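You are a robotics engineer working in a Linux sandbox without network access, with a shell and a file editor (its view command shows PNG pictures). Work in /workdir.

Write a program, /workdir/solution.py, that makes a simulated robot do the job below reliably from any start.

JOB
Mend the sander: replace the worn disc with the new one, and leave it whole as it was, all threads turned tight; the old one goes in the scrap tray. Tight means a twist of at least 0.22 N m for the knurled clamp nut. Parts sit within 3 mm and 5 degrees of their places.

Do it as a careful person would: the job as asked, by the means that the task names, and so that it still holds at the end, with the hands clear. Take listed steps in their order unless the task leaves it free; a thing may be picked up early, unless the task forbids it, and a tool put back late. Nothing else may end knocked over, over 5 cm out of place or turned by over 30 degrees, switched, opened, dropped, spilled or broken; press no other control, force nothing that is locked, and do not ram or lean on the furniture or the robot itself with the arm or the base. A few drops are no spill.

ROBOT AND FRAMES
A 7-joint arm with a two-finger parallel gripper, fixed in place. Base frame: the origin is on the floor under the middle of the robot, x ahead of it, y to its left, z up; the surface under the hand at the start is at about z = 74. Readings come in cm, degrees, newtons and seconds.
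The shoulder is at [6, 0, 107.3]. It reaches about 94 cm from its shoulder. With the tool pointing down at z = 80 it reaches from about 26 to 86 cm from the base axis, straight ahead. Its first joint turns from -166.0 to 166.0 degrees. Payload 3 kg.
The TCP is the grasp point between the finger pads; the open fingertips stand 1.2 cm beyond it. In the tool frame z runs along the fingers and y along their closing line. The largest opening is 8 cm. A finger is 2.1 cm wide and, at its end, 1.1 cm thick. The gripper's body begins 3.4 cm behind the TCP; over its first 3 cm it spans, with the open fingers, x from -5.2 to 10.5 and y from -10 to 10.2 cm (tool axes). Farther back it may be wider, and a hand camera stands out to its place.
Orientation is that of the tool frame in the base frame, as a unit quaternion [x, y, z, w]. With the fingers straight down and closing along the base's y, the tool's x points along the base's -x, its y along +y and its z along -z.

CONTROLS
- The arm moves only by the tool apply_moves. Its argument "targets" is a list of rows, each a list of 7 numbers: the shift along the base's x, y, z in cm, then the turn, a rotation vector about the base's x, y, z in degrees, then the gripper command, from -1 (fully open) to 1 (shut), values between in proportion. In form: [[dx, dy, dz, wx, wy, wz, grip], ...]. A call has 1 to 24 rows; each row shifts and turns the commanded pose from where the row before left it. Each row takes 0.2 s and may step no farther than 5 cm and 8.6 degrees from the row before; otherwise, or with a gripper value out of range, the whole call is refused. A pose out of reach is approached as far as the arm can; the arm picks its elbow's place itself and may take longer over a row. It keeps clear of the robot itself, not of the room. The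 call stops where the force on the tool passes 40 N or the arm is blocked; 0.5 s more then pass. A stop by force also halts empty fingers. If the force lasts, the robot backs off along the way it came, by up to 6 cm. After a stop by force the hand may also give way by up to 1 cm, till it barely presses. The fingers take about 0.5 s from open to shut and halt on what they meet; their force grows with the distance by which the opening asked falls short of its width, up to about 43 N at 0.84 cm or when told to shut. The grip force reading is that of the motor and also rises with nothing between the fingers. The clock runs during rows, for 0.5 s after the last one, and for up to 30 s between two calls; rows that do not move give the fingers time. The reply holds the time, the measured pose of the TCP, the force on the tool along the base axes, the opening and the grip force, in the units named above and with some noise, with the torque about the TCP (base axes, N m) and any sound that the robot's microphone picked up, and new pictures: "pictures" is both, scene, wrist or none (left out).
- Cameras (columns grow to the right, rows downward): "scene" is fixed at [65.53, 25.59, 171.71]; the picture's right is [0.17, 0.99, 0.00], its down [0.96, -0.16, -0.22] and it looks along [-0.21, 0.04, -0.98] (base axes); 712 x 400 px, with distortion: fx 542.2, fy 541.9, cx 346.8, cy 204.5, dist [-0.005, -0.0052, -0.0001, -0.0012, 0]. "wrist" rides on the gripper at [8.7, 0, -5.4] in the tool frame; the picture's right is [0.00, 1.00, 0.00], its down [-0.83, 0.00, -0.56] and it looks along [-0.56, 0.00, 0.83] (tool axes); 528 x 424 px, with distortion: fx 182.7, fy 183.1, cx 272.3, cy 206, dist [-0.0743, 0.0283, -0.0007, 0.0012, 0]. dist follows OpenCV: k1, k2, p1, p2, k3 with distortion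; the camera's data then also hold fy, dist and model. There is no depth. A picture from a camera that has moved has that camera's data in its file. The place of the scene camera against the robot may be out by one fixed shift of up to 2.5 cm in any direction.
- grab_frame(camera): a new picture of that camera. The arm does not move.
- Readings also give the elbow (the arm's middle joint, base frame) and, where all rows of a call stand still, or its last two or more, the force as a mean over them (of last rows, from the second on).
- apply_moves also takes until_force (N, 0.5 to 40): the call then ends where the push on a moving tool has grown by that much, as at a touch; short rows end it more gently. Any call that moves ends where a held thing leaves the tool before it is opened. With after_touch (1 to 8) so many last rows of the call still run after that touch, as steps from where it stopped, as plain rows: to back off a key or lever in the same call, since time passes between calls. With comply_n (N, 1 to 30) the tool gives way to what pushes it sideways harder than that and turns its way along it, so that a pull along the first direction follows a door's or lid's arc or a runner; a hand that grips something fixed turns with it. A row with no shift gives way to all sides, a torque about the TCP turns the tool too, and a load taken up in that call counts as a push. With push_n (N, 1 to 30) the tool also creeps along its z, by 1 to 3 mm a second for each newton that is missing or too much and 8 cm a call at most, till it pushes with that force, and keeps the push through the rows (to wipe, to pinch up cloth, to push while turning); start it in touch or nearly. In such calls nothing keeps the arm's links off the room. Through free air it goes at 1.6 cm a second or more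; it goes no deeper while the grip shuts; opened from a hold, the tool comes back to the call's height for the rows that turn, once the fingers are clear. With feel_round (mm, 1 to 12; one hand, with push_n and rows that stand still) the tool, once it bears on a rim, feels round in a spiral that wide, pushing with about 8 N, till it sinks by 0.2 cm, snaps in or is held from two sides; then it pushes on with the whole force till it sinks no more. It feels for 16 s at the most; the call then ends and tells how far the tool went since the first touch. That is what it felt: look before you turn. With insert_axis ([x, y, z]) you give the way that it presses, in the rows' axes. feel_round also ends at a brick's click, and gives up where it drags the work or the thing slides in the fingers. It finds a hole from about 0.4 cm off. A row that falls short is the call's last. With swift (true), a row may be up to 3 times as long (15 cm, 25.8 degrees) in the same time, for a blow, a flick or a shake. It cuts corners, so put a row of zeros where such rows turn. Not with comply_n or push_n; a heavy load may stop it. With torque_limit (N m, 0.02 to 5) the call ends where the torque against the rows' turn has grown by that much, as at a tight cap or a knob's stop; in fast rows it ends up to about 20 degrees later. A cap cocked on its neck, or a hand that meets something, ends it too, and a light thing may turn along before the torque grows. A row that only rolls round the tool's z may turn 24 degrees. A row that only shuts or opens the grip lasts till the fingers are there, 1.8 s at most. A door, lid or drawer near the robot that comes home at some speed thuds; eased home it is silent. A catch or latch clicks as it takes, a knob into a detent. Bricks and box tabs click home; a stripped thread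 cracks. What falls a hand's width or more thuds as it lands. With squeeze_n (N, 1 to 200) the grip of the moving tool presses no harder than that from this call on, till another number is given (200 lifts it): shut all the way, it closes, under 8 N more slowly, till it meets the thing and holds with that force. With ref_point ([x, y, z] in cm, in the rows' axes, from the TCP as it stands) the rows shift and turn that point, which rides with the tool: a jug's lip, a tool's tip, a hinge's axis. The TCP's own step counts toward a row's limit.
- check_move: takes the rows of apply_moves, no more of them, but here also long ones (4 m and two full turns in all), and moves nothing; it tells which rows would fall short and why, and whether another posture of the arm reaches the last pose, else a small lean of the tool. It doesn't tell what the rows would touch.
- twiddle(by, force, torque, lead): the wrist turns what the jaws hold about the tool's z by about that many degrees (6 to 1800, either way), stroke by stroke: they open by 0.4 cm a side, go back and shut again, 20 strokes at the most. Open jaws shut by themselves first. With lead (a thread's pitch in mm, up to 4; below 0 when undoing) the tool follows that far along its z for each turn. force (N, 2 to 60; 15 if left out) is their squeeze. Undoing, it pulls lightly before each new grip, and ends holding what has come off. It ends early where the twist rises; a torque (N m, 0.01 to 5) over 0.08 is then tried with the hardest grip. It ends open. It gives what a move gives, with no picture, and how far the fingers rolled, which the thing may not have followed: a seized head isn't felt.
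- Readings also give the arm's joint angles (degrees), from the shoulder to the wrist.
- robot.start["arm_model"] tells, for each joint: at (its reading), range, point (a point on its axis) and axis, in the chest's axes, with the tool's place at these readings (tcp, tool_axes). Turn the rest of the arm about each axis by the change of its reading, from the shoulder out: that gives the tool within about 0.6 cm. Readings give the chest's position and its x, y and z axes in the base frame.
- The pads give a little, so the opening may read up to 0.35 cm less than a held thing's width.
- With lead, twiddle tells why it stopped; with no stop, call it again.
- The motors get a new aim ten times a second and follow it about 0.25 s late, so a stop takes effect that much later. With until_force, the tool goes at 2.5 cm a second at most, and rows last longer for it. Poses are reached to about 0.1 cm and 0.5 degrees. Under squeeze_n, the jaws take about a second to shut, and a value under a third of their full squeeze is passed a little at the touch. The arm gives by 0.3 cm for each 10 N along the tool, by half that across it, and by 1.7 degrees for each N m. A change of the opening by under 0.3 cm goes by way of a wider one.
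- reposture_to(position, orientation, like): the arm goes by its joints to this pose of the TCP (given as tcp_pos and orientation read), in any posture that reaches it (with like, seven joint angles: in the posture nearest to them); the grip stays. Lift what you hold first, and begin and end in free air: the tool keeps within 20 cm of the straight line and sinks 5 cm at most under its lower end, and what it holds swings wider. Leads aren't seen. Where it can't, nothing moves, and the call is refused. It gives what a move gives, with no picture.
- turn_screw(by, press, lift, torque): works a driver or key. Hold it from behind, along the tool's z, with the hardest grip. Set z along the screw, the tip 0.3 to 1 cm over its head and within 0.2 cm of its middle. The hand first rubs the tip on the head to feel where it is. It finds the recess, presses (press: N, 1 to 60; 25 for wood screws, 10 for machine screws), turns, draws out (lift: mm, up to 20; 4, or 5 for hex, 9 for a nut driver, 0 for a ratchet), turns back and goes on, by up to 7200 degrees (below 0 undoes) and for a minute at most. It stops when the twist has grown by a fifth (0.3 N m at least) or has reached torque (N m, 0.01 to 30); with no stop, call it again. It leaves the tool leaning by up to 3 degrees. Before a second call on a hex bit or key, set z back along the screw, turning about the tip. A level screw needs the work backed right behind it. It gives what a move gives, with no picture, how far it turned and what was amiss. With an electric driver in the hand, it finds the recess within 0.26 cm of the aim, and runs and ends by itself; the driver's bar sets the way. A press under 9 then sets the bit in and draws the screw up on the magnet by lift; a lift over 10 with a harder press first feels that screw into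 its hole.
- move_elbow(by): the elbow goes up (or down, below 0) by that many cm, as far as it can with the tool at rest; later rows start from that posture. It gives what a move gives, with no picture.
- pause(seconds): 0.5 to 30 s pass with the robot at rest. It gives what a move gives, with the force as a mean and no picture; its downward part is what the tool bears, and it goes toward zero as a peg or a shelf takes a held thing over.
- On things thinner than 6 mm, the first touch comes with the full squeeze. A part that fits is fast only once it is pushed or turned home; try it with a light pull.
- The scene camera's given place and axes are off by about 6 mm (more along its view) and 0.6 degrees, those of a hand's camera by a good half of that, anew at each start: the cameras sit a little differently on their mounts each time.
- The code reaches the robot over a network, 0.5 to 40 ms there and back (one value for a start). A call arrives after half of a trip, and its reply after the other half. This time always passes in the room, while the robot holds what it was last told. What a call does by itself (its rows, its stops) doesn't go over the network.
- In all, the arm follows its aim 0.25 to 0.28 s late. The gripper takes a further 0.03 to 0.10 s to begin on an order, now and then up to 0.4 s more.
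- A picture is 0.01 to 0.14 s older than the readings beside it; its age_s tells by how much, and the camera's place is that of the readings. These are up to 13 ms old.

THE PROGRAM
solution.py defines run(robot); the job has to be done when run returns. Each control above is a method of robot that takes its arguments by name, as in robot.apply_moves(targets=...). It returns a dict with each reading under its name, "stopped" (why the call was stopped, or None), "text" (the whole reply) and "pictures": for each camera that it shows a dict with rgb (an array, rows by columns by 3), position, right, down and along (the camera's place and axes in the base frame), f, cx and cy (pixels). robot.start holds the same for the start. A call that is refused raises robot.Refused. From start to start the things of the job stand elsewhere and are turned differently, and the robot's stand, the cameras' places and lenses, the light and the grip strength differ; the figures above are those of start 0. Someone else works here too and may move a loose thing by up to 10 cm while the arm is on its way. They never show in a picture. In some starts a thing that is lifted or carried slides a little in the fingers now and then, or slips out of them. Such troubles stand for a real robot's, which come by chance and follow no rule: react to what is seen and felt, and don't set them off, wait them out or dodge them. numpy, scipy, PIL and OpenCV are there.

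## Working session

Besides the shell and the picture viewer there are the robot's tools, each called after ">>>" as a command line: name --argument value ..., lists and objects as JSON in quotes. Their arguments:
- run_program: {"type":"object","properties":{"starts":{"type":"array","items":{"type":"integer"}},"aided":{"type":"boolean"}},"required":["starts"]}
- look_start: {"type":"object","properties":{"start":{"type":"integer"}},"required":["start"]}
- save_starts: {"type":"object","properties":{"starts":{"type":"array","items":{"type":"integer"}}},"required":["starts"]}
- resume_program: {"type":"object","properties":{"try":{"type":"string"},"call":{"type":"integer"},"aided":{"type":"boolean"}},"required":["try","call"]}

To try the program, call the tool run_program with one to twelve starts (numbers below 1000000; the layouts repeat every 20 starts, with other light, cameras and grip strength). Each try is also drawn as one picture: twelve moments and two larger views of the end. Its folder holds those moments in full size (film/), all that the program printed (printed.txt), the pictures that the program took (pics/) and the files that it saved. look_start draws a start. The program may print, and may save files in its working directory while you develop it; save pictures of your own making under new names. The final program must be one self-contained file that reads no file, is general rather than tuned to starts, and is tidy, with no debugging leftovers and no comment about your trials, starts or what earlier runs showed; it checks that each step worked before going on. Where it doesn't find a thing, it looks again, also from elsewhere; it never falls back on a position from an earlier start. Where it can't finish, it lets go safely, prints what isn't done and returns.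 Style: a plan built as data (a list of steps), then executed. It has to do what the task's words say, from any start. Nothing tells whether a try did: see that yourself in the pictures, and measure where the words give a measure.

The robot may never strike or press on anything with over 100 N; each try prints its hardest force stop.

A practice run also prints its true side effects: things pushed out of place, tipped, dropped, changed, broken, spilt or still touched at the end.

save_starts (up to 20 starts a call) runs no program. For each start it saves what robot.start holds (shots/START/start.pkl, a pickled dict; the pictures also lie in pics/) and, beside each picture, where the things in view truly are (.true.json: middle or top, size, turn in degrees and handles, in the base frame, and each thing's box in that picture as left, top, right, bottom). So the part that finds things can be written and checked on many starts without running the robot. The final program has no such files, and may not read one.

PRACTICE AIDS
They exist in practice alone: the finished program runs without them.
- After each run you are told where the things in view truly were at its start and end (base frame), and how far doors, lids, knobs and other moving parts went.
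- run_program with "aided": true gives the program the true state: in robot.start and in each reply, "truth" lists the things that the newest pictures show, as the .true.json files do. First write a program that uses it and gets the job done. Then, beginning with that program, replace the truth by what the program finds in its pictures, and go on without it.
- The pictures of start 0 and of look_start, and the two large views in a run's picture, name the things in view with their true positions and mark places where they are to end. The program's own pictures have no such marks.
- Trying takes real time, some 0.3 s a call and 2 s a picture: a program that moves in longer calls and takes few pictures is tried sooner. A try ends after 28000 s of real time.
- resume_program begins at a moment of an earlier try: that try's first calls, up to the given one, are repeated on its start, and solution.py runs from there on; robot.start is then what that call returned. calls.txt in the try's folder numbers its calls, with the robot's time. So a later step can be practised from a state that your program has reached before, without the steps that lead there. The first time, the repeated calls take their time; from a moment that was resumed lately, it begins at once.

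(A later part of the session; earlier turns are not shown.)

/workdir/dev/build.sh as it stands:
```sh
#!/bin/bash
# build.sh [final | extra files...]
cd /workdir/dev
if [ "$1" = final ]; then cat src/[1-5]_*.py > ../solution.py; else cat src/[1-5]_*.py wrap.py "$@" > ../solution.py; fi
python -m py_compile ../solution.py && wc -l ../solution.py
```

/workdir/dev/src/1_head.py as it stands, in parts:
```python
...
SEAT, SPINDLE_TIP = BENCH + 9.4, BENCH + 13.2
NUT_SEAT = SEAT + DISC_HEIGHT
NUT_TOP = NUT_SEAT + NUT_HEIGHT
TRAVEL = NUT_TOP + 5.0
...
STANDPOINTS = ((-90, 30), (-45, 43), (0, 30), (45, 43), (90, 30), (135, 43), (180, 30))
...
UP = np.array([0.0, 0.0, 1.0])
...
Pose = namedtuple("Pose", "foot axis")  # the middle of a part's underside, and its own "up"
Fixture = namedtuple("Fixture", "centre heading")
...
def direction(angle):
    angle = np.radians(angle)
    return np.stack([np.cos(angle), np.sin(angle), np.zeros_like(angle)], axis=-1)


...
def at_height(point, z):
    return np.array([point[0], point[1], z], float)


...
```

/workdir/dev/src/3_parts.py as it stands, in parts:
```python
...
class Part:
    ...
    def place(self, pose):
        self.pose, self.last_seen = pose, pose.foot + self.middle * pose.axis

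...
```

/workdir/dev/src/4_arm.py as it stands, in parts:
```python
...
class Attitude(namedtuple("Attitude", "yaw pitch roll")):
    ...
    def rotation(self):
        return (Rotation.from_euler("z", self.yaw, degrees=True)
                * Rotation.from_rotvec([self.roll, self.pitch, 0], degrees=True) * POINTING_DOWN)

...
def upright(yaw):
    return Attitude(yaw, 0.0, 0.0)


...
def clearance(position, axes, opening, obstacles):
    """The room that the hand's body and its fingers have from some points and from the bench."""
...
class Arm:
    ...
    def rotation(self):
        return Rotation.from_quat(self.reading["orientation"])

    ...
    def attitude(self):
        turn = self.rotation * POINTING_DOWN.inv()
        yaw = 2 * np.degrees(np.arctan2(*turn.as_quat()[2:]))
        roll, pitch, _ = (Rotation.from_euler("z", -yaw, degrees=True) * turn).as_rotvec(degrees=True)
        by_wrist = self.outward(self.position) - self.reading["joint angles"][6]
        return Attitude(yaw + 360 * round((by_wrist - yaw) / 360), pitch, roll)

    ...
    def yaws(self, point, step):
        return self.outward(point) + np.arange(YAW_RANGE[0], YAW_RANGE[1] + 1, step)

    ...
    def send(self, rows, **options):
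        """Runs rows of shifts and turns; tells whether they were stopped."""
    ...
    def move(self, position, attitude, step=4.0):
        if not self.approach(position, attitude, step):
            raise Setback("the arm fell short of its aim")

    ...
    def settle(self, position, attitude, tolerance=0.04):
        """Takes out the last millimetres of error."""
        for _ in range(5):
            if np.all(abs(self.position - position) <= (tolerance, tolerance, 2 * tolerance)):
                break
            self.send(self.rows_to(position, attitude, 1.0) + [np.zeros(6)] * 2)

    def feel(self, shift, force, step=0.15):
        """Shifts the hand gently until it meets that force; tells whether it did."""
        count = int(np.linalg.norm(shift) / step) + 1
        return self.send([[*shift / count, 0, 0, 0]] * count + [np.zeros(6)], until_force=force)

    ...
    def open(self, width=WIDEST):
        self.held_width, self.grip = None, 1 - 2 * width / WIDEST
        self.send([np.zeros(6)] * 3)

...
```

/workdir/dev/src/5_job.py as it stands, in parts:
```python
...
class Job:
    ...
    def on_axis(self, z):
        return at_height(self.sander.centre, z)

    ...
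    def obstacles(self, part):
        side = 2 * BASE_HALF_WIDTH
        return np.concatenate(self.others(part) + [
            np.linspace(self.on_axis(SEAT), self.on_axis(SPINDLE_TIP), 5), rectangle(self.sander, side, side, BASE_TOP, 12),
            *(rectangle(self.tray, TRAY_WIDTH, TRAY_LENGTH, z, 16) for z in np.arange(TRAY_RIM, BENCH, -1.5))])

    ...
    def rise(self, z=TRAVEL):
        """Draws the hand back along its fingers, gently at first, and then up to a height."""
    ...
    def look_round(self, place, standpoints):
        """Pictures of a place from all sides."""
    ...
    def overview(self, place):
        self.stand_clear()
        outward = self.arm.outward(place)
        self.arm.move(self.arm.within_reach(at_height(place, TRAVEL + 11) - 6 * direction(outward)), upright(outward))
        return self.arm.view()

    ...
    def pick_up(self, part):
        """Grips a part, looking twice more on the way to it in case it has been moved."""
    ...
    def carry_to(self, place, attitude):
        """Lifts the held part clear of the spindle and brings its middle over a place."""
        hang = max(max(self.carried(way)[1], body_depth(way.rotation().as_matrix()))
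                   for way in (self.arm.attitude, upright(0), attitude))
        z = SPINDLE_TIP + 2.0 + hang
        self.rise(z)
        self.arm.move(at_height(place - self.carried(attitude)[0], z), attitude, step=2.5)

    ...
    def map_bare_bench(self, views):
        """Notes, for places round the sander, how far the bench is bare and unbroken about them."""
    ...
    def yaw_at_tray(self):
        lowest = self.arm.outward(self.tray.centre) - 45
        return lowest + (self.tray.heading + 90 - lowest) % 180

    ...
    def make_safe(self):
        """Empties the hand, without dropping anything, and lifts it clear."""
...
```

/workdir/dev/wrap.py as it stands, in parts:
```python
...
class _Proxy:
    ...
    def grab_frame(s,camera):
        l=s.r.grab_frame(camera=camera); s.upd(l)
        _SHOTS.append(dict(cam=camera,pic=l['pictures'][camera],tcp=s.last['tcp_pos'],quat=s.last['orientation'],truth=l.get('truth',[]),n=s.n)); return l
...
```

```bash
cd /workdir/dev; cat > x16.py <<'EOF'

def _see(tag,k='new '):
    a=_S['job'].arm; _S['px'].grab_frame('wrist'); t=_T[k]
    print(tag,a.position,'w',a.reading['grip_width'],'f',a.reading['grasp_force'],'F',a.reading['force'],'disc',t['centre'],t['tilt']); return np.array(t['centre'],float),t['tilt']
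def _run(robot):
    job=Job(robot); _S['job']=job; arm=job.arm
    job.overview(np.array([48.,38,74])); tt={t['name'][:4]:t for t in _SHOTS[-1]['truth'] if 'centre' in t}
    job.sander=Fixture(at_height(tt['knur']['centre'],0),314.); job.tray=Fixture(at_height(tt['scra']['centre'],74),135.)
    job.map_bare_bench(job.look_round(job.on_axis(NUT_TOP),STANDPOINTS[::2]))
    job.nut.place(Pose(job.on_axis(NUT_SEAT),UP)); job.worn.place(Pose(job.on_axis(SEAT),UP))
    job.new.last_seen=np.array(tt['new ']['centre'],float)
    for k in range(8):
        try:
            job.pick_up(job.new)
            spot=job.tray.centre+_random.uniform(3.5,5.5)*direction(135.)
            job.carry_to(spot,upright(job.yaw_at_tray())); arm.open(); job.load=None; arm.send([np.zeros(6)]*5); job.new.last_seen=job.tray.centre+2*UP
            c,t=_see('dropped')
            if t>170: break
        except Setback as e:
            print(k,e); job.make_safe()
    else: return
    for off,z in((4.3,77.0),(4.15,77.0),(4.3,76.9),(4.5,77.0)):
        job.new.place(Pose(c+1.4*UP,-UP)); obs=job.obstacles(job.new)
        best=max(arm.yaws(c,10),key=lambda y: min(clearance(at_height(c,z)+off*direction(y),upright(y).rotation().as_matrix(),8,obs)[1],1.0)-abs(y-arm.attitude.yaw)/1000)
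        goal=at_height(c,z)+off*direction(best); att=upright(best)
        print('yaw',best,'room',clearance(goal,att.rotation().as_matrix(),8,obs))
        try:
            arm.grip=-1.; job.rise(); arm.move(at_height(goal,TRAVEL),att); arm.move(goal+4*UP,att); arm.settle(goal+4*UP,att)
            print('touched',arm.feel(-4*UP,force=4,step=.3)); _see('down')
            arm.grip=1.; arm.send([np.zeros(6)]*4); _see('shut')
            arm.send([[0,0,1,0,0,0]]*8+[np.zeros(6)]*2); _see('lifted')
            arm.send([[0,0,0,0,0,6]]*5+[[0,0,0,0,0,-6]]*5+[np.zeros(6)]*10); _see('waved')
            arm.feel(-9*UP,force=3,step=.3); _see('lowered'); arm.open(); job.rise(); c,t=_see('left')
            if t<170: break
        except Setback as e:
            print(e); job.make_safe(); c,t=_see('left')
EOF
cd ..; dev/build.sh x16.py
```

```text
1414 ../solution.py
```

>>> run_program --starts '[91,84,88]' --aided true

```text
start 91: the program ran to its end; ended at 186 s after 124 calls; force stops 0; side effects: scrap tray was pushed out of place; picture: runs/054_start91/film.png
truly, at the start (base frame, cm): new disc middle [35.7, 51.8, 75.4], turned -40.0 degrees; knurled clamp nut middle [45.3, 32.5, 87.1], turned -45.0 degrees; worn disc middle [45.3, 32.5, 84.8], turned -45.0 degrees; scrap tray top [58.7, 17.7, 74.4], turned -45.0 degrees; scrap tray middle [58.7, 17.7, 77.0], turned -45.0 degrees
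truly, at the end (base frame, cm): new disc middle [61.7, 10.8, 75.8], turned 115.0 degrees; knurled clamp nut middle [45.3, 32.5, 87.1], turned -45.0 degrees; worn disc middle [45.3, 32.5, 84.8], turned -45.0 degrees; scrap tray top [61.3, 13.1, 74.4], turned -54.0 degrees; scrap tray middle [61.3, 13.1, 77.0], turned -54.0 degrees
 180
yaw 123.27818921539875 room (np.float64(0.3999999999999999), np.float64(1.0785962669220848))
touched True
down [56.38 20.92 77.26] w 7.98 f 0.1 F [0.0, -0.4, 1.3] disc [58.8, 17.4, 75.8] 180
shut [56.38 20.92 77.27] w 0.0 f 29.6 F [0.7, 0.3, -0.1] disc [59.9, 15.7, 75.8] 180
lifted [56.39 20.99 85.25] w 0.0 f 28.7 F [0.2, 0.0, -0.1] disc [59.9, 15.7, 75.8] 180
waved [56.37 20.91 85.32] w 0.0 f 28.8 F [-0.6, -0.8, 0.5] disc [59.9, 15.7, 75.8] 180
lowered [56.4  21.06 77.3 ] w 0.0 f 28.9 F [0.3, 0.0, 1.3] disc [59.8, 15.7, 75.8] 180
left [56.47 20.84 93.07] w 7.98 f 0.0 F [-0.5, 1.0, 0.0] disc [59.8, 15.7, 75.8] 180
yaw 121.2741132378573 room (np.float64(0.3999999999999999), np.float64(1.7999999999999972))
touched False
down [57.63 19.28 76.98] w 7.98 f 0.1 F [0.0, 0.3, 0.0] disc [59.8, 15.7, 75.8] 180
shut [57.64 19.28 77.01] w 0.0 f 29.1 F [-1.6, 0.7, 1.5] disc [60.6, 14.0, 75.8] 180
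lifted [57.64 19.3  84.94] w 0.0 f 28.3 F [0.3, -0.6, 0.4] disc [60.6, 14.0, 75.8] 180
waved [57.62 19.26 84.93] w 0.0 f 28.8 F [0.3, -0.4, -0.1] disc [60.6, 14.0, 75.8] 180
lowered [57.64 19.27 77.07] w 0.0 f 29.3 F [0.3, -1.3, 1.4] disc [60.6, 13.9, 75.8] 180
left [57.66 19.28 92.96] w 8.0 f 0.1 F [0.4, 0.5, -0.5] disc [60.6, 13.9, 75.8] 180
yaw 119.28790705964121 room (np.float64(0.3000000000000056), np.float64(1.7000000000000028))
touched False
down [58.57 17.62 76.87] w 8.0 f 0.1 F [0.4, -0.5, -0.2] disc [60.6, 13.9, 75.8] 180
shut [58.56 17.64 76.92] w 0.01 f 28.7 F [-0.2, -0.2, 0.3] disc [61.2, 12.2, 75.8] 180
lifted [58.5  17.76 84.88] w 0.01 f 28.2 F [-0.5, 0.5, -0.4] disc [61.2, 12.2, 75.8] 180
waved [58.47 17.72 84.88] w 0.01 f 28.6 F [1.0, 0.1, 0.3] disc [61.2, 12.2, 75.8] 180
lowered [58.52 17.56 77.  ] w 0.01 f 28.3 F [-0.1, 0.1, 0.5] disc [61.2, 12.2, 75.8] 180
left [58.46 17.48 92.89] w 8.0 f 0.0 F [0.5, 0.7, -0.1] disc [61.2, 12.2, 75.8] 180
yaw 117.4672253818475 room (np.float64(0.3999999999999999), np.float64(1.7999999999999972))
touched False
down [59.13 16.17 77.05] w 8.0 f 0.1 F [0.0, 0.0, 0.3] disc [61.2, 12.2, 75.8] 180
shut [59.13 16.21 77.09] w 0.03 f 26.0 F [0.5, -0.5, 0.2] disc [61.7, 10.7, 75.8] 180
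lifted [59.28 16.24 84.95] w 0.03 f 25.8 F [-0.2, 0.0, 0.6] disc [61.7, 10.7, 75.8] 180
waved [59.18 16.22 85.08] w 0.03 f 26.2 F [0.8, 0.0, -0.2] disc [61.7, 10.7, 75.8] 180
lowered [59.2  16.25 77.04] w 0.03 f 26.2 F [-0.5, -0.5, 0.5] disc [61.7, 10.7, 75.8] 180
left [59.18 16.15 93.13] w 7.99 f 0.0 F [0.0, -0.6, 0.4] disc [61.7, 10.8, 75.8] 180

start 84: the program ran to its end; ended at 330 s after 228 calls; force stops 0; side effects: none; picture: runs/054_start84/film.png
truly, at the start (base frame, cm): new disc middle [18.9, 46.7, 75.4], turned -130.0 degrees; knurled clamp nut middle [38.2, 39.6, 87.1], turned -45.0 degrees; worn disc middle [38.2, 39.6, 84.8], turned -45.0 degrees; scrap tray top [51.6, 24.8, 74.4], turned -45.0 degrees
truly, at the end (base frame, cm): new disc middle [49.2, 26.3, 75.8], turned 167.0 degrees; knurled clamp nut middle [38.2, 39.6, 87.1], turned -45.0 degrees; worn disc middle [38.2, 39.6, 84.8], turned -45.0 degrees; scrap tray top [50.8, 25.1, 74.4], turned -44.0 degrees; scrap tray middle [50.8, 25.1, 77.0], turned -44.0 degrees
dropped [48.71 27.59 92.  ] w 8.01 f 0.1 F [-0.4, 0.3, -0.3] disc [50.0, 26.2, 75.8] 0
1 the fingers met something above the new disc
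2 the fingers met something above the new disc
3 the fingers met something above the new disc
4 the fingers met something above the new disc
5 the fingers met something above the new disc
6 it slipped out of the fingers
7 the fingers met something above the new disc

start 88: the program ran to its end; ended at 184 s after 122 calls; force stops 0; side effects: scrap tray was pushed out of place; picture: runs/054_start88/film.png
truly, at the start (base frame, cm): new disc middle [34.3, 37.5, 75.4], turned 35.0 degrees; knurled clamp nut middle [48.8, 29.0, 87.1], turned -45.0 degrees; worn disc middle [48.8, 29.0, 84.8], turned -45.0 degrees; scrap tray top [62.2, 14.2, 74.4], turned -45.0 degrees
truly, at the end (base frame, cm): new disc middle [56.0, 18.1, 75.8], turned 17.0 degrees; knurled clamp nut middle [48.8, 29.0, 87.1], turned -45.0 degrees; worn disc middle [48.8, 29.0, 84.8], turned -45.0 degrees; scrap tray top [58.2, 17.4, 74.4], turned -45.0 degrees; scrap tray middle [58.2, 17.4, 77.0], turned -45.0 degrees; yellow plug middle [89.4, -10.9, 74.7], turned 44.0 degrees
323817 room (np.float64(0.3999999999999999), np.float64(1.302776585188442))
touched False
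down [65.49 12.71 76.93] w 7.99 f 0.0 F [-1.1, 0.6, 0.2] disc [61.8, 14.8, 75.8] 180
shut [65.5  12.71 76.94] w 0.0 f 25.9 F [-0.4, 0.3, 0.1] disc [60.3, 15.9, 75.8] 180
lifted [65.62 12.66 84.94] w 0.0 f 25.7 F [-0.2, -0.3, 0.4] disc [60.3, 15.9, 75.8] 180
waved [65.5  12.64 84.98] w 0.0 f 26.4 F [0.1, -0.6, 0.9] disc [60.3, 15.9, 75.8] 180
lowered [65.53 12.73 76.79] w 0.0 f 25.5 F [-0.5, -1.1, 0.7] disc [60.3, 15.9, 75.8] 180
left [65.52 12.8  93.05] w 7.97 f 0.0 F [0.5, 0.0, 0.0] disc [60.3, 15.9, 75.8] 180
yaw -28.685910478271435 room (np.float64(0.3999999999999999), np.float64(1.7999999999999972))
touched False
down [64.01 14.11 77.08] w 7.96 f 0.1 F [0.1, -0.3, 0.3] disc [60.3, 16.0, 75.8] 180
shut [63.98 14.09 77.08] w 0.01 f 26.1 F [-0.1, 0.3, -0.5] disc [58.7, 17.1, 75.8] 180
lifted [63.86 14.06 85.1 ] w 0.01 f 25.6 F [0.3, -0.1, 0.5] disc [58.7, 17.1, 75.8] 180
waved [63.9  13.98 84.98] w 0.01 f 26.4 F [0.2, -1.1, -0.2] disc [58.7, 17.1, 75.8] 180
lowered [63.95 14.09 76.79] w 0.01 f 25.5 F [-1.0, -0.9, 0.8] disc [58.7, 17.2, 75.8] 180
left [63.88 13.93 93.18] w 8.01 f 0.1 F [-0.5, 0.3, 0.5] disc [58.7, 17.2, 75.8] 180
yaw -26.931195188956956 room (np.float64(0.3000000000000047), np.float64(1.7000000000000028))
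touched False
down [62.53 15.37 76.87] w 8.01 f 0.1 F [-0.7, 0.8, -0.5] disc [58.7, 17.2, 75.8] 180
shut [62.55 15.34 76.89] w 0.0 f 21.4 F [0.2, -0.4, 0.2] disc [57.0, 18.2, 75.8] 180
lifted [62.57 15.38 84.92] w 0.0 f 21.6 F [-0.3, -0.1, 0.3] disc [57.0, 18.2, 75.8] 180
waved [62.57 15.4  84.99] w 0.0 f 21.9 F [0.0, -0.7, 0.0] disc [57.0, 18.2, 75.8] 180
lowered [62.58 15.44 76.71] w 0.0 f 22.2 F [-1.1, -0.3, 2.3] disc [57.0, 18.2, 75.8] 180
left [62.41 15.31 93.12] w 7.97 f 0.2 F [-0.5, -0.1, 0.5] disc [57.0, 18.2, 75.8] 180
yaw -25.366821529525954 room (np.float64(0.3999999999999999), np.float64(1.7999999999999972))
touched False
down [61.01 16.34 76.98] w 7.97 f 0.0 F [-0.4, -0.1, -0.2] disc [57.0, 18.2, 75.8] 180
shut [61.58 15.78 77.22] w 0.01 f 25.7 F [12.6, -9.2, 0.9] disc [56.1, 18.3, 75.8] 179
lifted [60.89 16.28 85.02] w 0.01 f 25.7 F [0.7, -0.4, -0.1] disc [56.3, 17.4, 75.8] 180
waved [61.02 16.29 85.  ] w 0.01 f 25.2 F [-0.6, -0.1, 0.5] disc [56.3, 17.4, 75.8] 180
lowered [61.01 16.37 77.25] w 0.01 f 25.5 F [-0.4, 0.4, 1.2] disc [56.1, 17.4, 76.6] 151
left [61.   16.19 92.96] w 7.96 f 0.0 F [-0.2, -1.0, 0.7] disc [56.0, 18.1, 75.8] 180
```

```bash
cd /workdir; sed -n 1,60p runs/054_start84/log.txt | cut -c1-200
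```

```text
pick_up new disc #10 t 15
  locate new disc #10 t 15
    search . . [18.9 46.7 75.4] 18 #24 t 29 -> (0.81,Pose([18.9  46.8  73.86] tilt 1 az 146)) centre [18.88 46.81 75.26] TRUE [18.9, 46.7, 75.4] tilt 0
    fit_tray 7 [51.6 24.8 74. ] -> None
  best_grasp new disc #24 t 29 -> ([18.89 46.8  76.75],(99.60,0.00,0),7.00,4.40,0.00)
  confirm . . #26 t 37 -> Pose([18.89 46.93 74.  ] tilt 0 az 0) centre [18.89 46.93 75.4 ] TRUE [18.9, 46.7, 75.4] tilt 0
  confirm . . #28 t 38 -> Pose([18.88 47.02 74.  ] tilt 0 az 0) centre [18.88 47.02 75.4 ] TRUE [18.9, 46.7, 75.4] tilt 0
  take_load new disc Pose([18.89 47.06 74.  ] tilt 0 az 0) #35 t 48 w 4.21 f 30 TRUE [19.0, 46.7, 75.4] tilt 0
carry_to [48.68 27.72 74.  ] (45.00,0.00,0.00) #35 t 48
pick_up new disc #41 t 59 !! the fingers met something above the new disc
  locate new disc #41 t 59
    search . . [51.6 24.8 76. ] 18 #57 t 77 -> (0.64,Pose([49.98 26.34 74.36] tilt 5 az 91)) centre [49.97 26.46 75.76] TRUE [50.0, 26.2, 75.8] tilt 0
    fit_tray 7 [51.6 24.8 74. ] -> (array([51.56, 24.99, 74.  ]), np.float64(134.1))
  best_grasp new disc #57 t 77 -> ([49.98 26.39 76.9 ],(85.97,0.00,0),7.00,4.40,0.00)
  confirm . . #59 t 84 -> Pose([49.95 26.69 74.  ] tilt 0 az 0) centre [49.95 26.69 75.4 ] TRUE [50.0, 26.2, 75.8] tilt 0
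  confirm . . #61 t 85 -> Pose([50.01 26.83 74.  ] tilt 0 az 0) centre [50.01 26.83 75.4 ] TRUE [50.0, 26.2, 75.8] tilt 0
  #63 t 88.1 [50.08, 26.87, 79.61] w 7.01 F [0.2, -1.3, 1.7] T 0.02 stopped in row 5: the force on the tool changed by []
make_safe #63 t 88
pick_up new disc #66 t 94 !! the fingers met something above the new disc
  locate new disc #66 t 94
    search . . [50.08 26.81 74.58] 18 #80 t 109 -> (0.65,Pose([49.99 26.43 74.33] tilt 4 az 96)) centre [49.98 26.53 75.72] TRUE [50.0, 26.2, 75.8] tilt 0
    fit_tray 7 [51.56 24.99 74.  ] -> (array([51.53, 24.89, 74.  ]), np.float64(134.8))
  best_grasp new disc #80 t 109 -> ([49.99 26.47 76.9 ],(86.04,0.00,0),7.00,4.40,0.00)
  confirm . . #82 t 117 -> Pose([49.92 26.67 74.  ] tilt 0 az 0) centre [49.92 26.67 75.4 ] TRUE [50.0, 26.2, 75.8] tilt 0
  confirm . . #84 t 118 -> Pose([49.97 26.79 74.  ] tilt 0 az 0) centre [49.97 26.79 75.4 ] TRUE [50.0, 26.2, 75.8] tilt 0
  #86 t 121.1 [50.03, 26.86, 79.58] w 7.02 F [-0.7, -0.1, 2.7] T 0.04 stopped in row 5: the force on the tool changed by []
make_safe #86 t 121
pick_up new disc #89 t 126 !! the fingers met something above the new disc
  locate new disc #89 t 126
    search . . [50.05 26.84 74.58] 18 #103 t 142 -> (0.65,Pose([49.96 26.42 74.34] tilt 4 az 101)) centre [49.94 26.52 75.74] TRUE [50.0, 26.2, 75.8] tilt 0
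    fit_tray 7 [51.53 24.89 74.  ] -> (array([51.57, 24.86, 74.  ]), np.float64(134.9))
  best_grasp new disc #103 t 142 -> ([49.95 26.46 76.9 ],(86.05,0.00,0),7.00,4.40,0.00)
  confirm . . #105 t 151 -> Pose([49.94 26.68 74.  ] tilt 0 az 0) centre [49.94 26.68 75.4 ] TRUE [50.0, 26.2, 75.8] tilt 0
  confirm . . #107 t 153 -> Pose([50.02 26.73 74.  ] tilt 0 az 0) centre [50.02 26.73 75.4 ] TRUE [50.0, 26.2, 75.8] tilt 0
  #109 t 155.4 [50.07, 26.8, 79.58] w 7.0 F [-0.5, -0.7, 2.3] T 0.01 stopped in row 5: the force on the tool changed by []
make_safe #109 t 155
pick_up new disc #112 t 161 !! the fingers met something above the new disc
  locate new disc #112 t 161
    search . . [50.06 26.81 74.58] 18 #126 t 177 -> (0.66,Pose([49.77 26.5  74.33] tilt 3 az 100)) centre [49.76 26.58 75.73] TRUE [49.9, 26.3, 75.8] tilt 0
    fit_tray 7 [51.57 24.86 74.  ] -> (array([51.2 , 24.99, 74.  ]), np.float64(135.3))
  best_grasp new disc #126 t 177 -> ([49.77 26.53 76.9 ],(86.23,0.00,0),7.00,4.40,0.00)
  confirm . . #128 t 184 -> Pose([49.77 26.73 74.  ] tilt 0 az 0) centre [49.77 26.73 75.4 ] TRUE [49.9, 26.3, 75.8] tilt 0
  confirm . . #130 t 186 -> Pose([49.81 26.83 74.  ] tilt 0 az 0) centre [49.81 26.83 75.4 ] TRUE [49.9, 26.3, 75.8] tilt 0
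  #132 t 188.6 [49.9, 26.78, 79.57] w 7.02 F [-0.8, -0.1, 1.1] T 0.02 stopped in row 5: the force on the tool changed by []
make_safe #132 t 189
pick_up new disc #135 t 194 !! the fingers met something above the new disc
  locate new disc #135 t 194
    search . . [49.89 26.88 74.58] 18 #149 t 210 -> (0.66,Pose([49.74 26.5  74.33] tilt 4 az 87)) centre [49.74 26.59 75.72] TRUE [49.8, 26.3, 75.8] tilt 0
    fit_tray 7 [51.2  24.99 74.  ] -> (array([51.19, 25.02, 74.  ]), np.float64(135.2))
  best_grasp new disc #149 t 210 -> ([49.74 26.54 76.9 ],(86.25,0.00,0),7.00,4.40,0.00)
  confirm . . #151 t 218 -> Pose([49.73 26.73 74.  ] tilt 0 az 0) centre [49.73 26.73 75.4 ] TRUE [49.8, 26.3, 75.8] tilt 0
  confirm . . #153 t 220 -> Pose([49.75 26.9  74.  ] tilt 0 az 0) centre [49.75 26.9  75.4 ] TRUE [49.8, 26.3, 75.8] tilt 0
  #155 t 222.6 [49.86, 26.99, 79.57] w 6.99 F [-0.2, 0.3, 1.6] T 0.02 stopped in row 5: the force on the tool changed by []
make_safe #155 t 223
pick_up new disc #158 t 228
  locate new disc #158 t 228
    REPOSTURE [-25.8, -30.7, 49.5, 130.4, 24.2, 72.1, -199.6] -> [28.7, -19.0, 2.4, 131.6, 1.0, 67.2, -45.7] None t 238.3
    search . . [49.85 26.9  74.58] 18 #174 t 251 -> (0.66,Pose([49.6  26.53 74.44] tilt 4 az 93)) centre [49.59 26.63 75.83] TRUE [49.7, 26.3, 75.8] tilt 0
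    fit_tray 7 [51.19 25.02 74.  ] -> (array([50.97, 25.04, 74.  ]), np.float64(135.9))
  best_grasp new disc #174 t 251 -> ([49.59 26.73 77.18],(96.32,0.00,0),7.00,4.40,2.32)
```

```bash
cd /workdir; ls; ls dev dev/src; wc -l dev/src/*.py; cat dev/build.sh
```

```text
__pycache__
dev
pics
runs
shots
solution.py
start0
dev:
build.sh
data.py
e1.py
e10.py
e2.py
e3.py
e4.py
e5.py
e6.py
e7.py
e8.py
e9.py
ed.py
final_043.py
final_053.py
geo.py
lg.sh
lib.py
m043.png
mk.sh
rec.py
sc0.png
sc1.png
sc2.png
sc3.png
sheet.py
src
src_bak_027
src_bak_032
src_bak_038
src_bak_042
t1.py
t2.py
t3.py
t4.py
t5.py
t6.py
t7.py
t8.py
t9.py
t9_new.txt
t9_old.txt
v.png
v2.png
v3.png
vis.py
wrap.py
ws.py
x1.py
x10.py
x11.py
x12.py
x13.py
x14.py
x15.py
x16.py
x2.py
x3.py
x4.py
x5.py
x6.py
x7.py
x8.py
x9.py

dev/src:
1_head.py
2_view.py
3_parts.py
4_arm.py
5_job.py
  138 dev/src/1_head.py
  168 dev/src/2_view.py
  223 dev/src/3_parts.py
  208 dev/src/4_arm.py
  565 dev/src/5_job.py
 1302 total
#!/bin/bash
# build.sh [final | extra files...]
cd /workdir/dev
if [ "$1" = final ]; then cat src/[1-5]_*.py > ../solution.py; else cat src/[1-5]_*.py wrap.py "$@" > ../solution.py; fi
python -m py_compile ../solution.py && wc -l ../solution.py
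```

```bash
cd /workdir/dev/src; cat 1_head.py 2_view.py
```

```text
"""Mend the sander: swap its worn disc for the new one and turn the clamp nut tight.

Lengths are in cm and angles in degrees, in the robot's base frame. The job is the list
PLAN at the end of this file; every step checks its own outcome and raises Setback if it
went wrong, upon which the hand is made safe and the step begins again by looking.
"""
from collections import namedtuple

import cv2
import numpy as np
from scipy.ndimage import gaussian_filter1d
from scipy.optimize import least_squares, minimize
from scipy.spatial.transform import Rotation

# The parts
DISC_RADIUS, DISC_HEIGHT, PLATE_THICKNESS, HUB_RADIUS = 5.0, 2.8, 1.15, 2.2
LABEL_INNER, LABEL_OUTER = 0.92, 2.09
NUT_RADIUS, NUT_HEIGHT, NUT_BORE, LEAD = 1.65, 1.8, 0.57, 0.15
COLLAR_RADIUS, COLLAR_HEIGHT = 1.12, 0.65  # the narrow underside of the nut
NUT_GRIP_ON_SPINDLE = 1.5  # the TCP above the nut's underside
TRAY_WIDTH, TRAY_LENGTH = 15.0, 20.0
BODY_RADIUS, BASE_HALF_WIDTH = 4.4, 7.0
UPSIDE_DOWN = 140.0  # the tilt beyond which a disc lies on its hub

# Heights, corrected as a whole by a touch on the nut (see Arm.datum)
BENCH = 74.0
BASE_TOP, TRAY_FLOOR, TRAY_RIM = BENCH + 0.8, BENCH + 0.4, BENCH + 6.0
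SEAT, SPINDLE_TIP = BENCH + 9.4, BENCH + 13.2
NUT_SEAT = SEAT + DISC_HEIGHT
NUT_TOP = NUT_SEAT + NUT_HEIGHT
TRAVEL = NUT_TOP + 5.0

# The robot
FINGERTIP, WIDEST = 1.2, 8.0
MOST_SLIDE = 1.6  # how far a part can slide down in the fingers and still be held
ARM_LENGTH, WRIST_HEIGHT, WRIST_OFFSET = 71.9, 20.7, 8.8
PITCH_RANGE = (-24.0, 56.0)  # how far the hand can lean with its fingertips at the bench
YAW_RANGE = (-95.0, 185.0)  # about the direction in which the arm reaches out

# Looking at a place from all sides: (the hand's yaw from the outward direction, the slant of the line of sight)
STANDPOINTS = ((-90, 30), (-45, 43), (0, 30), (45, 43), (90, 30), (135, 43), (180, 30))

# Turning a disc over: the TCP's way, as (ahead of the disc's middle, above the bench, the hand's roll)
SCOOPING = ((-3.4, 4.25, 39.0), (-1.4, 4.25, 39.0), (-1.25, 6.6, 53.0))
TIPPING = ((-0.1, 10.1, 28.0), (1.0, 11.1, 0.0), (2.1, 10.5, -22.0))

SNUG, TIGHT = 0.16, 0.29  # N m; tight leaves a margin over the 0.22 that are asked for
ATTEMPTS = 12

UP = np.array([0.0, 0.0, 1.0])
POINTING_DOWN = Rotation.from_quat([0, 1, 0, 0])

Pose = namedtuple("Pose", "foot axis")  # the middle of a part's underside, and its own "up"
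Fixture = namedtuple("Fixture", "centre heading")
Grasp = namedtuple("Grasp", "position attitude opening width misfit")


class Setback(Exception):
    """A step went otherwise than planned."""


class Impasse(Setback):
    """A setback that another attempt is unlikely to overcome."""


# ---------------------------------------------------------------- geometry

def direction(angle):
    angle = np.radians(angle)
    return np.stack([np.cos(angle), np.sin(angle), np.zeros_like(angle)], axis=-1)


def bearing(vector):
    return np.degrees(np.arctan2(vector[..., 1], vector[..., 0]))


def spokes(count):
    return direction(np.arange(count) * 360.0 / count)


def at_height(point, z):
    return np.array([point[0], point[1], z], float)


def apart(a, b):
    """Distance as seen from above."""
    return np.linalg.norm((a - b)[..., :2], axis=-1)


def normalised(vectors):
    return vectors / np.maximum(np.linalg.norm(vectors, axis=-1, keepdims=True), 1e-9)


def dot(a, b):
    return np.sum(a * b, axis=-1)


def tilt(axis):
    return np.degrees(np.arccos(np.clip(axis[..., 2], -1, 1)))


def spokes_round(axes, count):
    """Unit vectors at right angles to each axis: (..., count, 3)."""
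    first = normalised(np.cross(axes, [0.8, 0.6, 0.01]))[..., None, :]
    second = np.cross(axes[..., None, :], first)
    flat = spokes(count)
    return first * flat[:, :1] + second * flat[:, 1:2]


def cylinder(pose, radius, heights, count=24):
    ring = pose.foot + radius * spokes_round(pose.axis, count)
    return np.concatenate([ring + height * pose.axis for height in heights])


def grid(centre, half_width, step):
    offsets = np.arange(-half_width, half_width + step / 2, step)
    x, y = np.meshgrid(offsets, offsets)
    return centre + np.stack([x, y, np.zeros_like(x)], axis=-1)


def rectangle(fixture, width, length, z, per_side=1):
    """Points on the outline of a level rectangle whose width lies along the heading."""
    across, along = direction(fixture.heading) * width / 2, direction(fixture.heading + 90) * length / 2
    corners = at_height(fixture.centre, z) + np.array([across + along, along - across, -across - along, across - along])
    return np.linspace(corners, np.roll(corners, -1, axis=0), per_side, endpoint=False).reshape(-1, 3)


def outside(points, fixture, width, length):
    """How far points lie outside such a rectangle, seen from above (below 0: inside)."""
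    offsets = points - fixture.centre
    return np.maximum(abs(offsets @ direction(fixture.heading)) - width / 2,
                      abs(offsets @ direction(fixture.heading + 90)) - length / 2)


def ramp(values, zero, one):
    return np.clip((values - zero) / (one - zero), 0, 1)


# ---------------------------------------------------------------- pictures

class View:
    """A picture, its colour classes (0 to 1 for each pixel) and the camera that took it."""

    def __init__(self, picture, datum=0.0, mount=np.zeros(6), fingertip=None):
        self.picture, self.datum = picture, datum
        self.remount(mount)
        rgb = picture["rgb"].astype(np.float32)
        if fingertip is not None:
            rgb = rgb[:int(self.project(fingertip)[1]) - 6]
        pixels = rgb[::4, ::4].reshape(-1, 3)
        pixels = pixels[np.argsort(np.ptp(pixels, axis=1) / (pixels.max(axis=1) + 1))[:len(pixels) * 2 // 3]]
        white = np.median(pixels[pixels.sum(axis=1) >= np.median(pixels.sum(axis=1))], axis=0)
        r, g, b = np.moveaxis(rgb / np.maximum(white, 1), 2, 0)
        self.light = (r + g + b) / 3
        redness, yellowness = (r - g) / (self.light + 0.1), (g - b) / (self.light + 0.1)
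        self.red = ramp(redness, 0.4, 0.7) * ramp(yellowness, 0.45, 0.3)
        self.green = ramp(redness, -0.15, -0.4)
        self.yellow = ramp(yellowness, 0.3, 0.5) * ramp(redness, -0.1, 0.1)
        self.dark = ramp(self.light, 0.34, 0.24) * ramp(redness, 0.6, 0.3)
        self.brown = (ramp(cv2.GaussianBlur(yellowness, (0, 0), 1.0), 0.025, 0.06) * ramp(abs(redness), 0.3, 0.2)
                      * ramp(self.light, 0.7, 0.55))
        self.grey = 1 - np.max([self.red, self.green, self.yellow, self.dark, self.brown], axis=0)

    def remount(self, mount):
        """Corrects the camera's stated place by a shift and a turn, both in its own axes."""
        axes = np.array([self.picture[name] for name in ("right", "down", "along")], float)
        self.origin = np.array(self.picture["position"], float) - self.datum * UP + mount[:3] @ axes
        self.axes = Rotation.from_rotvec(mount[3:], degrees=True).as_matrix() @ axes

    def project(self, points):
        lens = self.picture
        local = (points - self.origin) @ self.axes.T
        x, y = (np.clip(local[..., i] / np.maximum(local[..., 2], 1e-3), -2.5, 2.5) for i in (0, 1))
        k1, k2, p1, p2, k3 = lens.get("dist", np.zeros(5))
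        rr = x * x + y * y
        radial = 1 + rr * (k1 + rr * (k2 + rr * k3))
        u = x * radial + 2 * p1 * x * y + p2 * (rr + 2 * x * x)
        v = y * radial + 2 * p2 * x * y + p1 * (rr + 2 * y * y)
        return np.stack([lens["f"] * u + lens["cx"], lens.get("fy", lens["f"]) * v + lens["cy"]], axis=-1)

    def scale(self, point):
        """Pixels to the cm at a point."""
        return self.picture["f"] / np.linalg.norm(point - self.origin)

    def sample(self, image, points, beyond=0.0):
        pixels = self.project(points).astype(np.float32).reshape(-1, points.shape[-2], 2)
        values = cv2.remap(image, pixels, None, cv2.INTER_LINEAR, borderValue=(beyond,) * 4)
        return values.reshape(points.shape[:-1] + image.shape[2:])

    def shows(self, points):
        return self.sample(np.ones_like(self.light), points)

    def silhouette(self, points):
        """The pixels that the convex hull of some points covers."""
        mask = np.zeros_like(self.light)
        hull = cv2.convexHull(np.round(np.clip(self.project(points), -2000, 2000) * 16).astype(np.int32))
        return cv2.fillConvexPoly(mask, hull, 1.0, shift=4)


def match_rings(view, pattern, centre, half_width):
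    """Where level rings of colour, each (colour, radius, height), are best seen: (score, place)."""
    places = grid(at_height(centre, 0), half_width, 0.5)
    score = np.ones(places.shape[:2])
    for colour, radius, height in pattern:
        score *= np.mean([view.sample(getattr(view, colour), places + radius * spoke + height * UP)
                          for spoke in spokes(12)], axis=0)
    best = np.unravel_index(score.argmax(), score.shape)
    peak = (score >= 0.7 * score[best]) & (apart(places, places[best]) < 1.5)
    return score[best], places[peak].mean(axis=0)


SANDER_PATTERN = (("grey", 1.1, NUT_TOP), ("dark", 3.0, SEAT + PLATE_THICKNESS), ("brown", 4.4, SEAT + PLATE_THICKNESS))
MENDED_PATTERN = (("grey", 1.1, NUT_TOP), ("green", 1.85, NUT_SEAT), ("dark", 4.4, SEAT + PLATE_THICKNESS))
NEW_DISC_PATTERN = (("green", 1.5, BENCH + DISC_HEIGHT), ("dark", 4.0, BENCH + PLATE_THICKNESS), ("grey", 6.2, BENCH))


def sander_heading(views, axis):
    """The direction of the brass air inlet; the yellow lock knob is a quarter turn clockwise of it."""
    headings = np.arange(0.0, 360.0, 2.0)
    inlets = at_height(axis, BENCH + 4.5) + 7.0 * direction(headings)
    knobs = at_height(axis, BENCH + 8.0) + 5.4 * direction(headings - 90)
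    seen = sum(view.sample(cv2.GaussianBlur(view.yellow, (0, 0), 0.4 * view.scale(inlets[0])), places)
               for view in views for places in (inlets, knobs))
    return headings[seen.argmax()]


def fit_tray(views, near):
    """Fits a box to the largest red patch within sight of a place; None if there is none in good view."""
    places = grid(at_height(near, TRAY_RIM - 1), 45, 0.5)
    red = max((view.sample(view.red, places) > 0.5 for view in views), key=np.sum)
    count, labels, stats, _ = cv2.connectedComponentsWithStats(red.astype(np.uint8))
    if count < 2:
        return None
    patch = places[labels == 1 + stats[1:, cv2.CC_STAT_AREA].argmax()]
    middle, _, turn = cv2.minAreaRect(patch[:, :2].astype(np.float32))

    def outlines(x):
        tray = Fixture(at_height(x, BENCH), x[2])
        corners = np.r_[rectangle(tray, TRAY_WIDTH, TRAY_LENGTH, TRAY_RIM),
                        rectangle(tray, TRAY_WIDTH - 1, TRAY_LENGTH - 1, BENCH)]
        return [view.silhouette(corners) for view in views]

    def misfit(x):
        return -sum(np.sum(mask * (view.red - view.grey)) for view, mask in zip(views, outlines(x)))

    guesses = [np.array([*middle, turn + quarter]) for quarter in (0, 90)]
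    best = min((minimize(misfit, guess, method="Nelder-Mead", options=dict(
        initial_simplex=guess + np.diag([2, 2, 6], 1)[:, 1:], xatol=0.1, fatol=np.inf)) for guess in guesses),
        key=lambda result: result.fun)
    tray = Fixture(at_height(best.x, BENCH), best.x[2])
    in_sight = max(view.shows(rectangle(tray, TRAY_WIDTH, TRAY_LENGTH, TRAY_RIM, 8)).mean() for view in views)
    return tray if in_sight > 0.55 and -best.fun > 0.5 * sum(mask.sum() for mask in outlines(best.x)) else None


def edge_rays(view, centre, circle, window):
    """Rays, in the camera's axes, to the edge of a level circle, sought within a window of its radius.

    A circle is (image, radius, height, the sign of the step outwards, whether only its far side shows).
    """
    image, radius, height, sign, far_side_only = circle
    centre, outwards = at_height(centre, height), spokes(48)
    if far_side_only:
        outwards = outwards[outwards @ (view.origin - centre) < radius]
    step = 0.25 / view.scale(centre)
    reach = min(window, 0.6 * radius) + 8 * step
    radii = radius + np.arange(-reach, reach, step)
    profiles = view.sample(getattr(view, image), centre + outwards[:, None] * radii[:, None], np.nan)
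    slopes = np.nan_to_num(sign * gaussian_filter1d(profiles, 3, axis=1, order=1, mode="nearest"))[:, 7:-7]
    peak = slopes.argmax(axis=1)
    inner = np.clip(peak, 1, slopes.shape[1] - 2)
    before, top, after = (slopes[np.arange(len(peak)), inner + i] for i in (-1, 0, 1))
    found = radii[7:-7][inner] + step * 0.5 * (before - after) / np.minimum(before - 2 * top + after, -1e-9)
    rays = (centre + outwards * found[:, None] - view.origin) @ view.axes.T
    return rays[(peak == inner) & (top > 0.003)]


def fit_circles(views, centre, circles, calibrate=False):
    """The common centre of level circles; with calibrate, also the hand camera's true mount."""
    x = nominal = np.r_[centre[:2], [circle[1] for circle in circles], np.zeros(6 * calibrate)]
    stiffness = np.r_[0, 0, np.ones(len(circles)), np.full(6 * calibrate, 1.5)]

    def residuals(x, edges):
        if calibrate:
            for view in views:
                view.remount(x[-6:])
        errors = [stiffness * (x - nominal)]
        for view, index, rays in edges:
            middle, rays = at_height(x, circles[index][2]), rays @ view.axes
            hits = view.origin + rays * (middle[2] - view.origin[2]) / rays[:, 2:]
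            errors.append((apart(hits, middle) - x[2 + index]) * view.scale(middle))
        return np.concatenate(errors)

    for window in (0.8, 0.4, 0.25, 0.15):
        edges = [(view, index, edge_rays(view, x, circle, window))
                 for view in views for index, circle in enumerate(circles)]
        if sum(len(rays) for _, _, rays in edges) < 16 * len(views):
            raise Setback("the outline is not clear enough to be measured")
        x = least_squares(residuals, x, args=(edges,), loss="soft_l1", f_scale=0.4).x
        residuals(x, edges)
    return at_height(x, centre[2]), x[2 + len(circles):]


SANDER_CIRCLES = (("light", DISC_RADIUS, SEAT + PLATE_THICKNESS, 1, True),
                  ("light", NUT_RADIUS, NUT_TOP, -1, True), ("light", NUT_BORE, NUT_TOP, 1, False))
```

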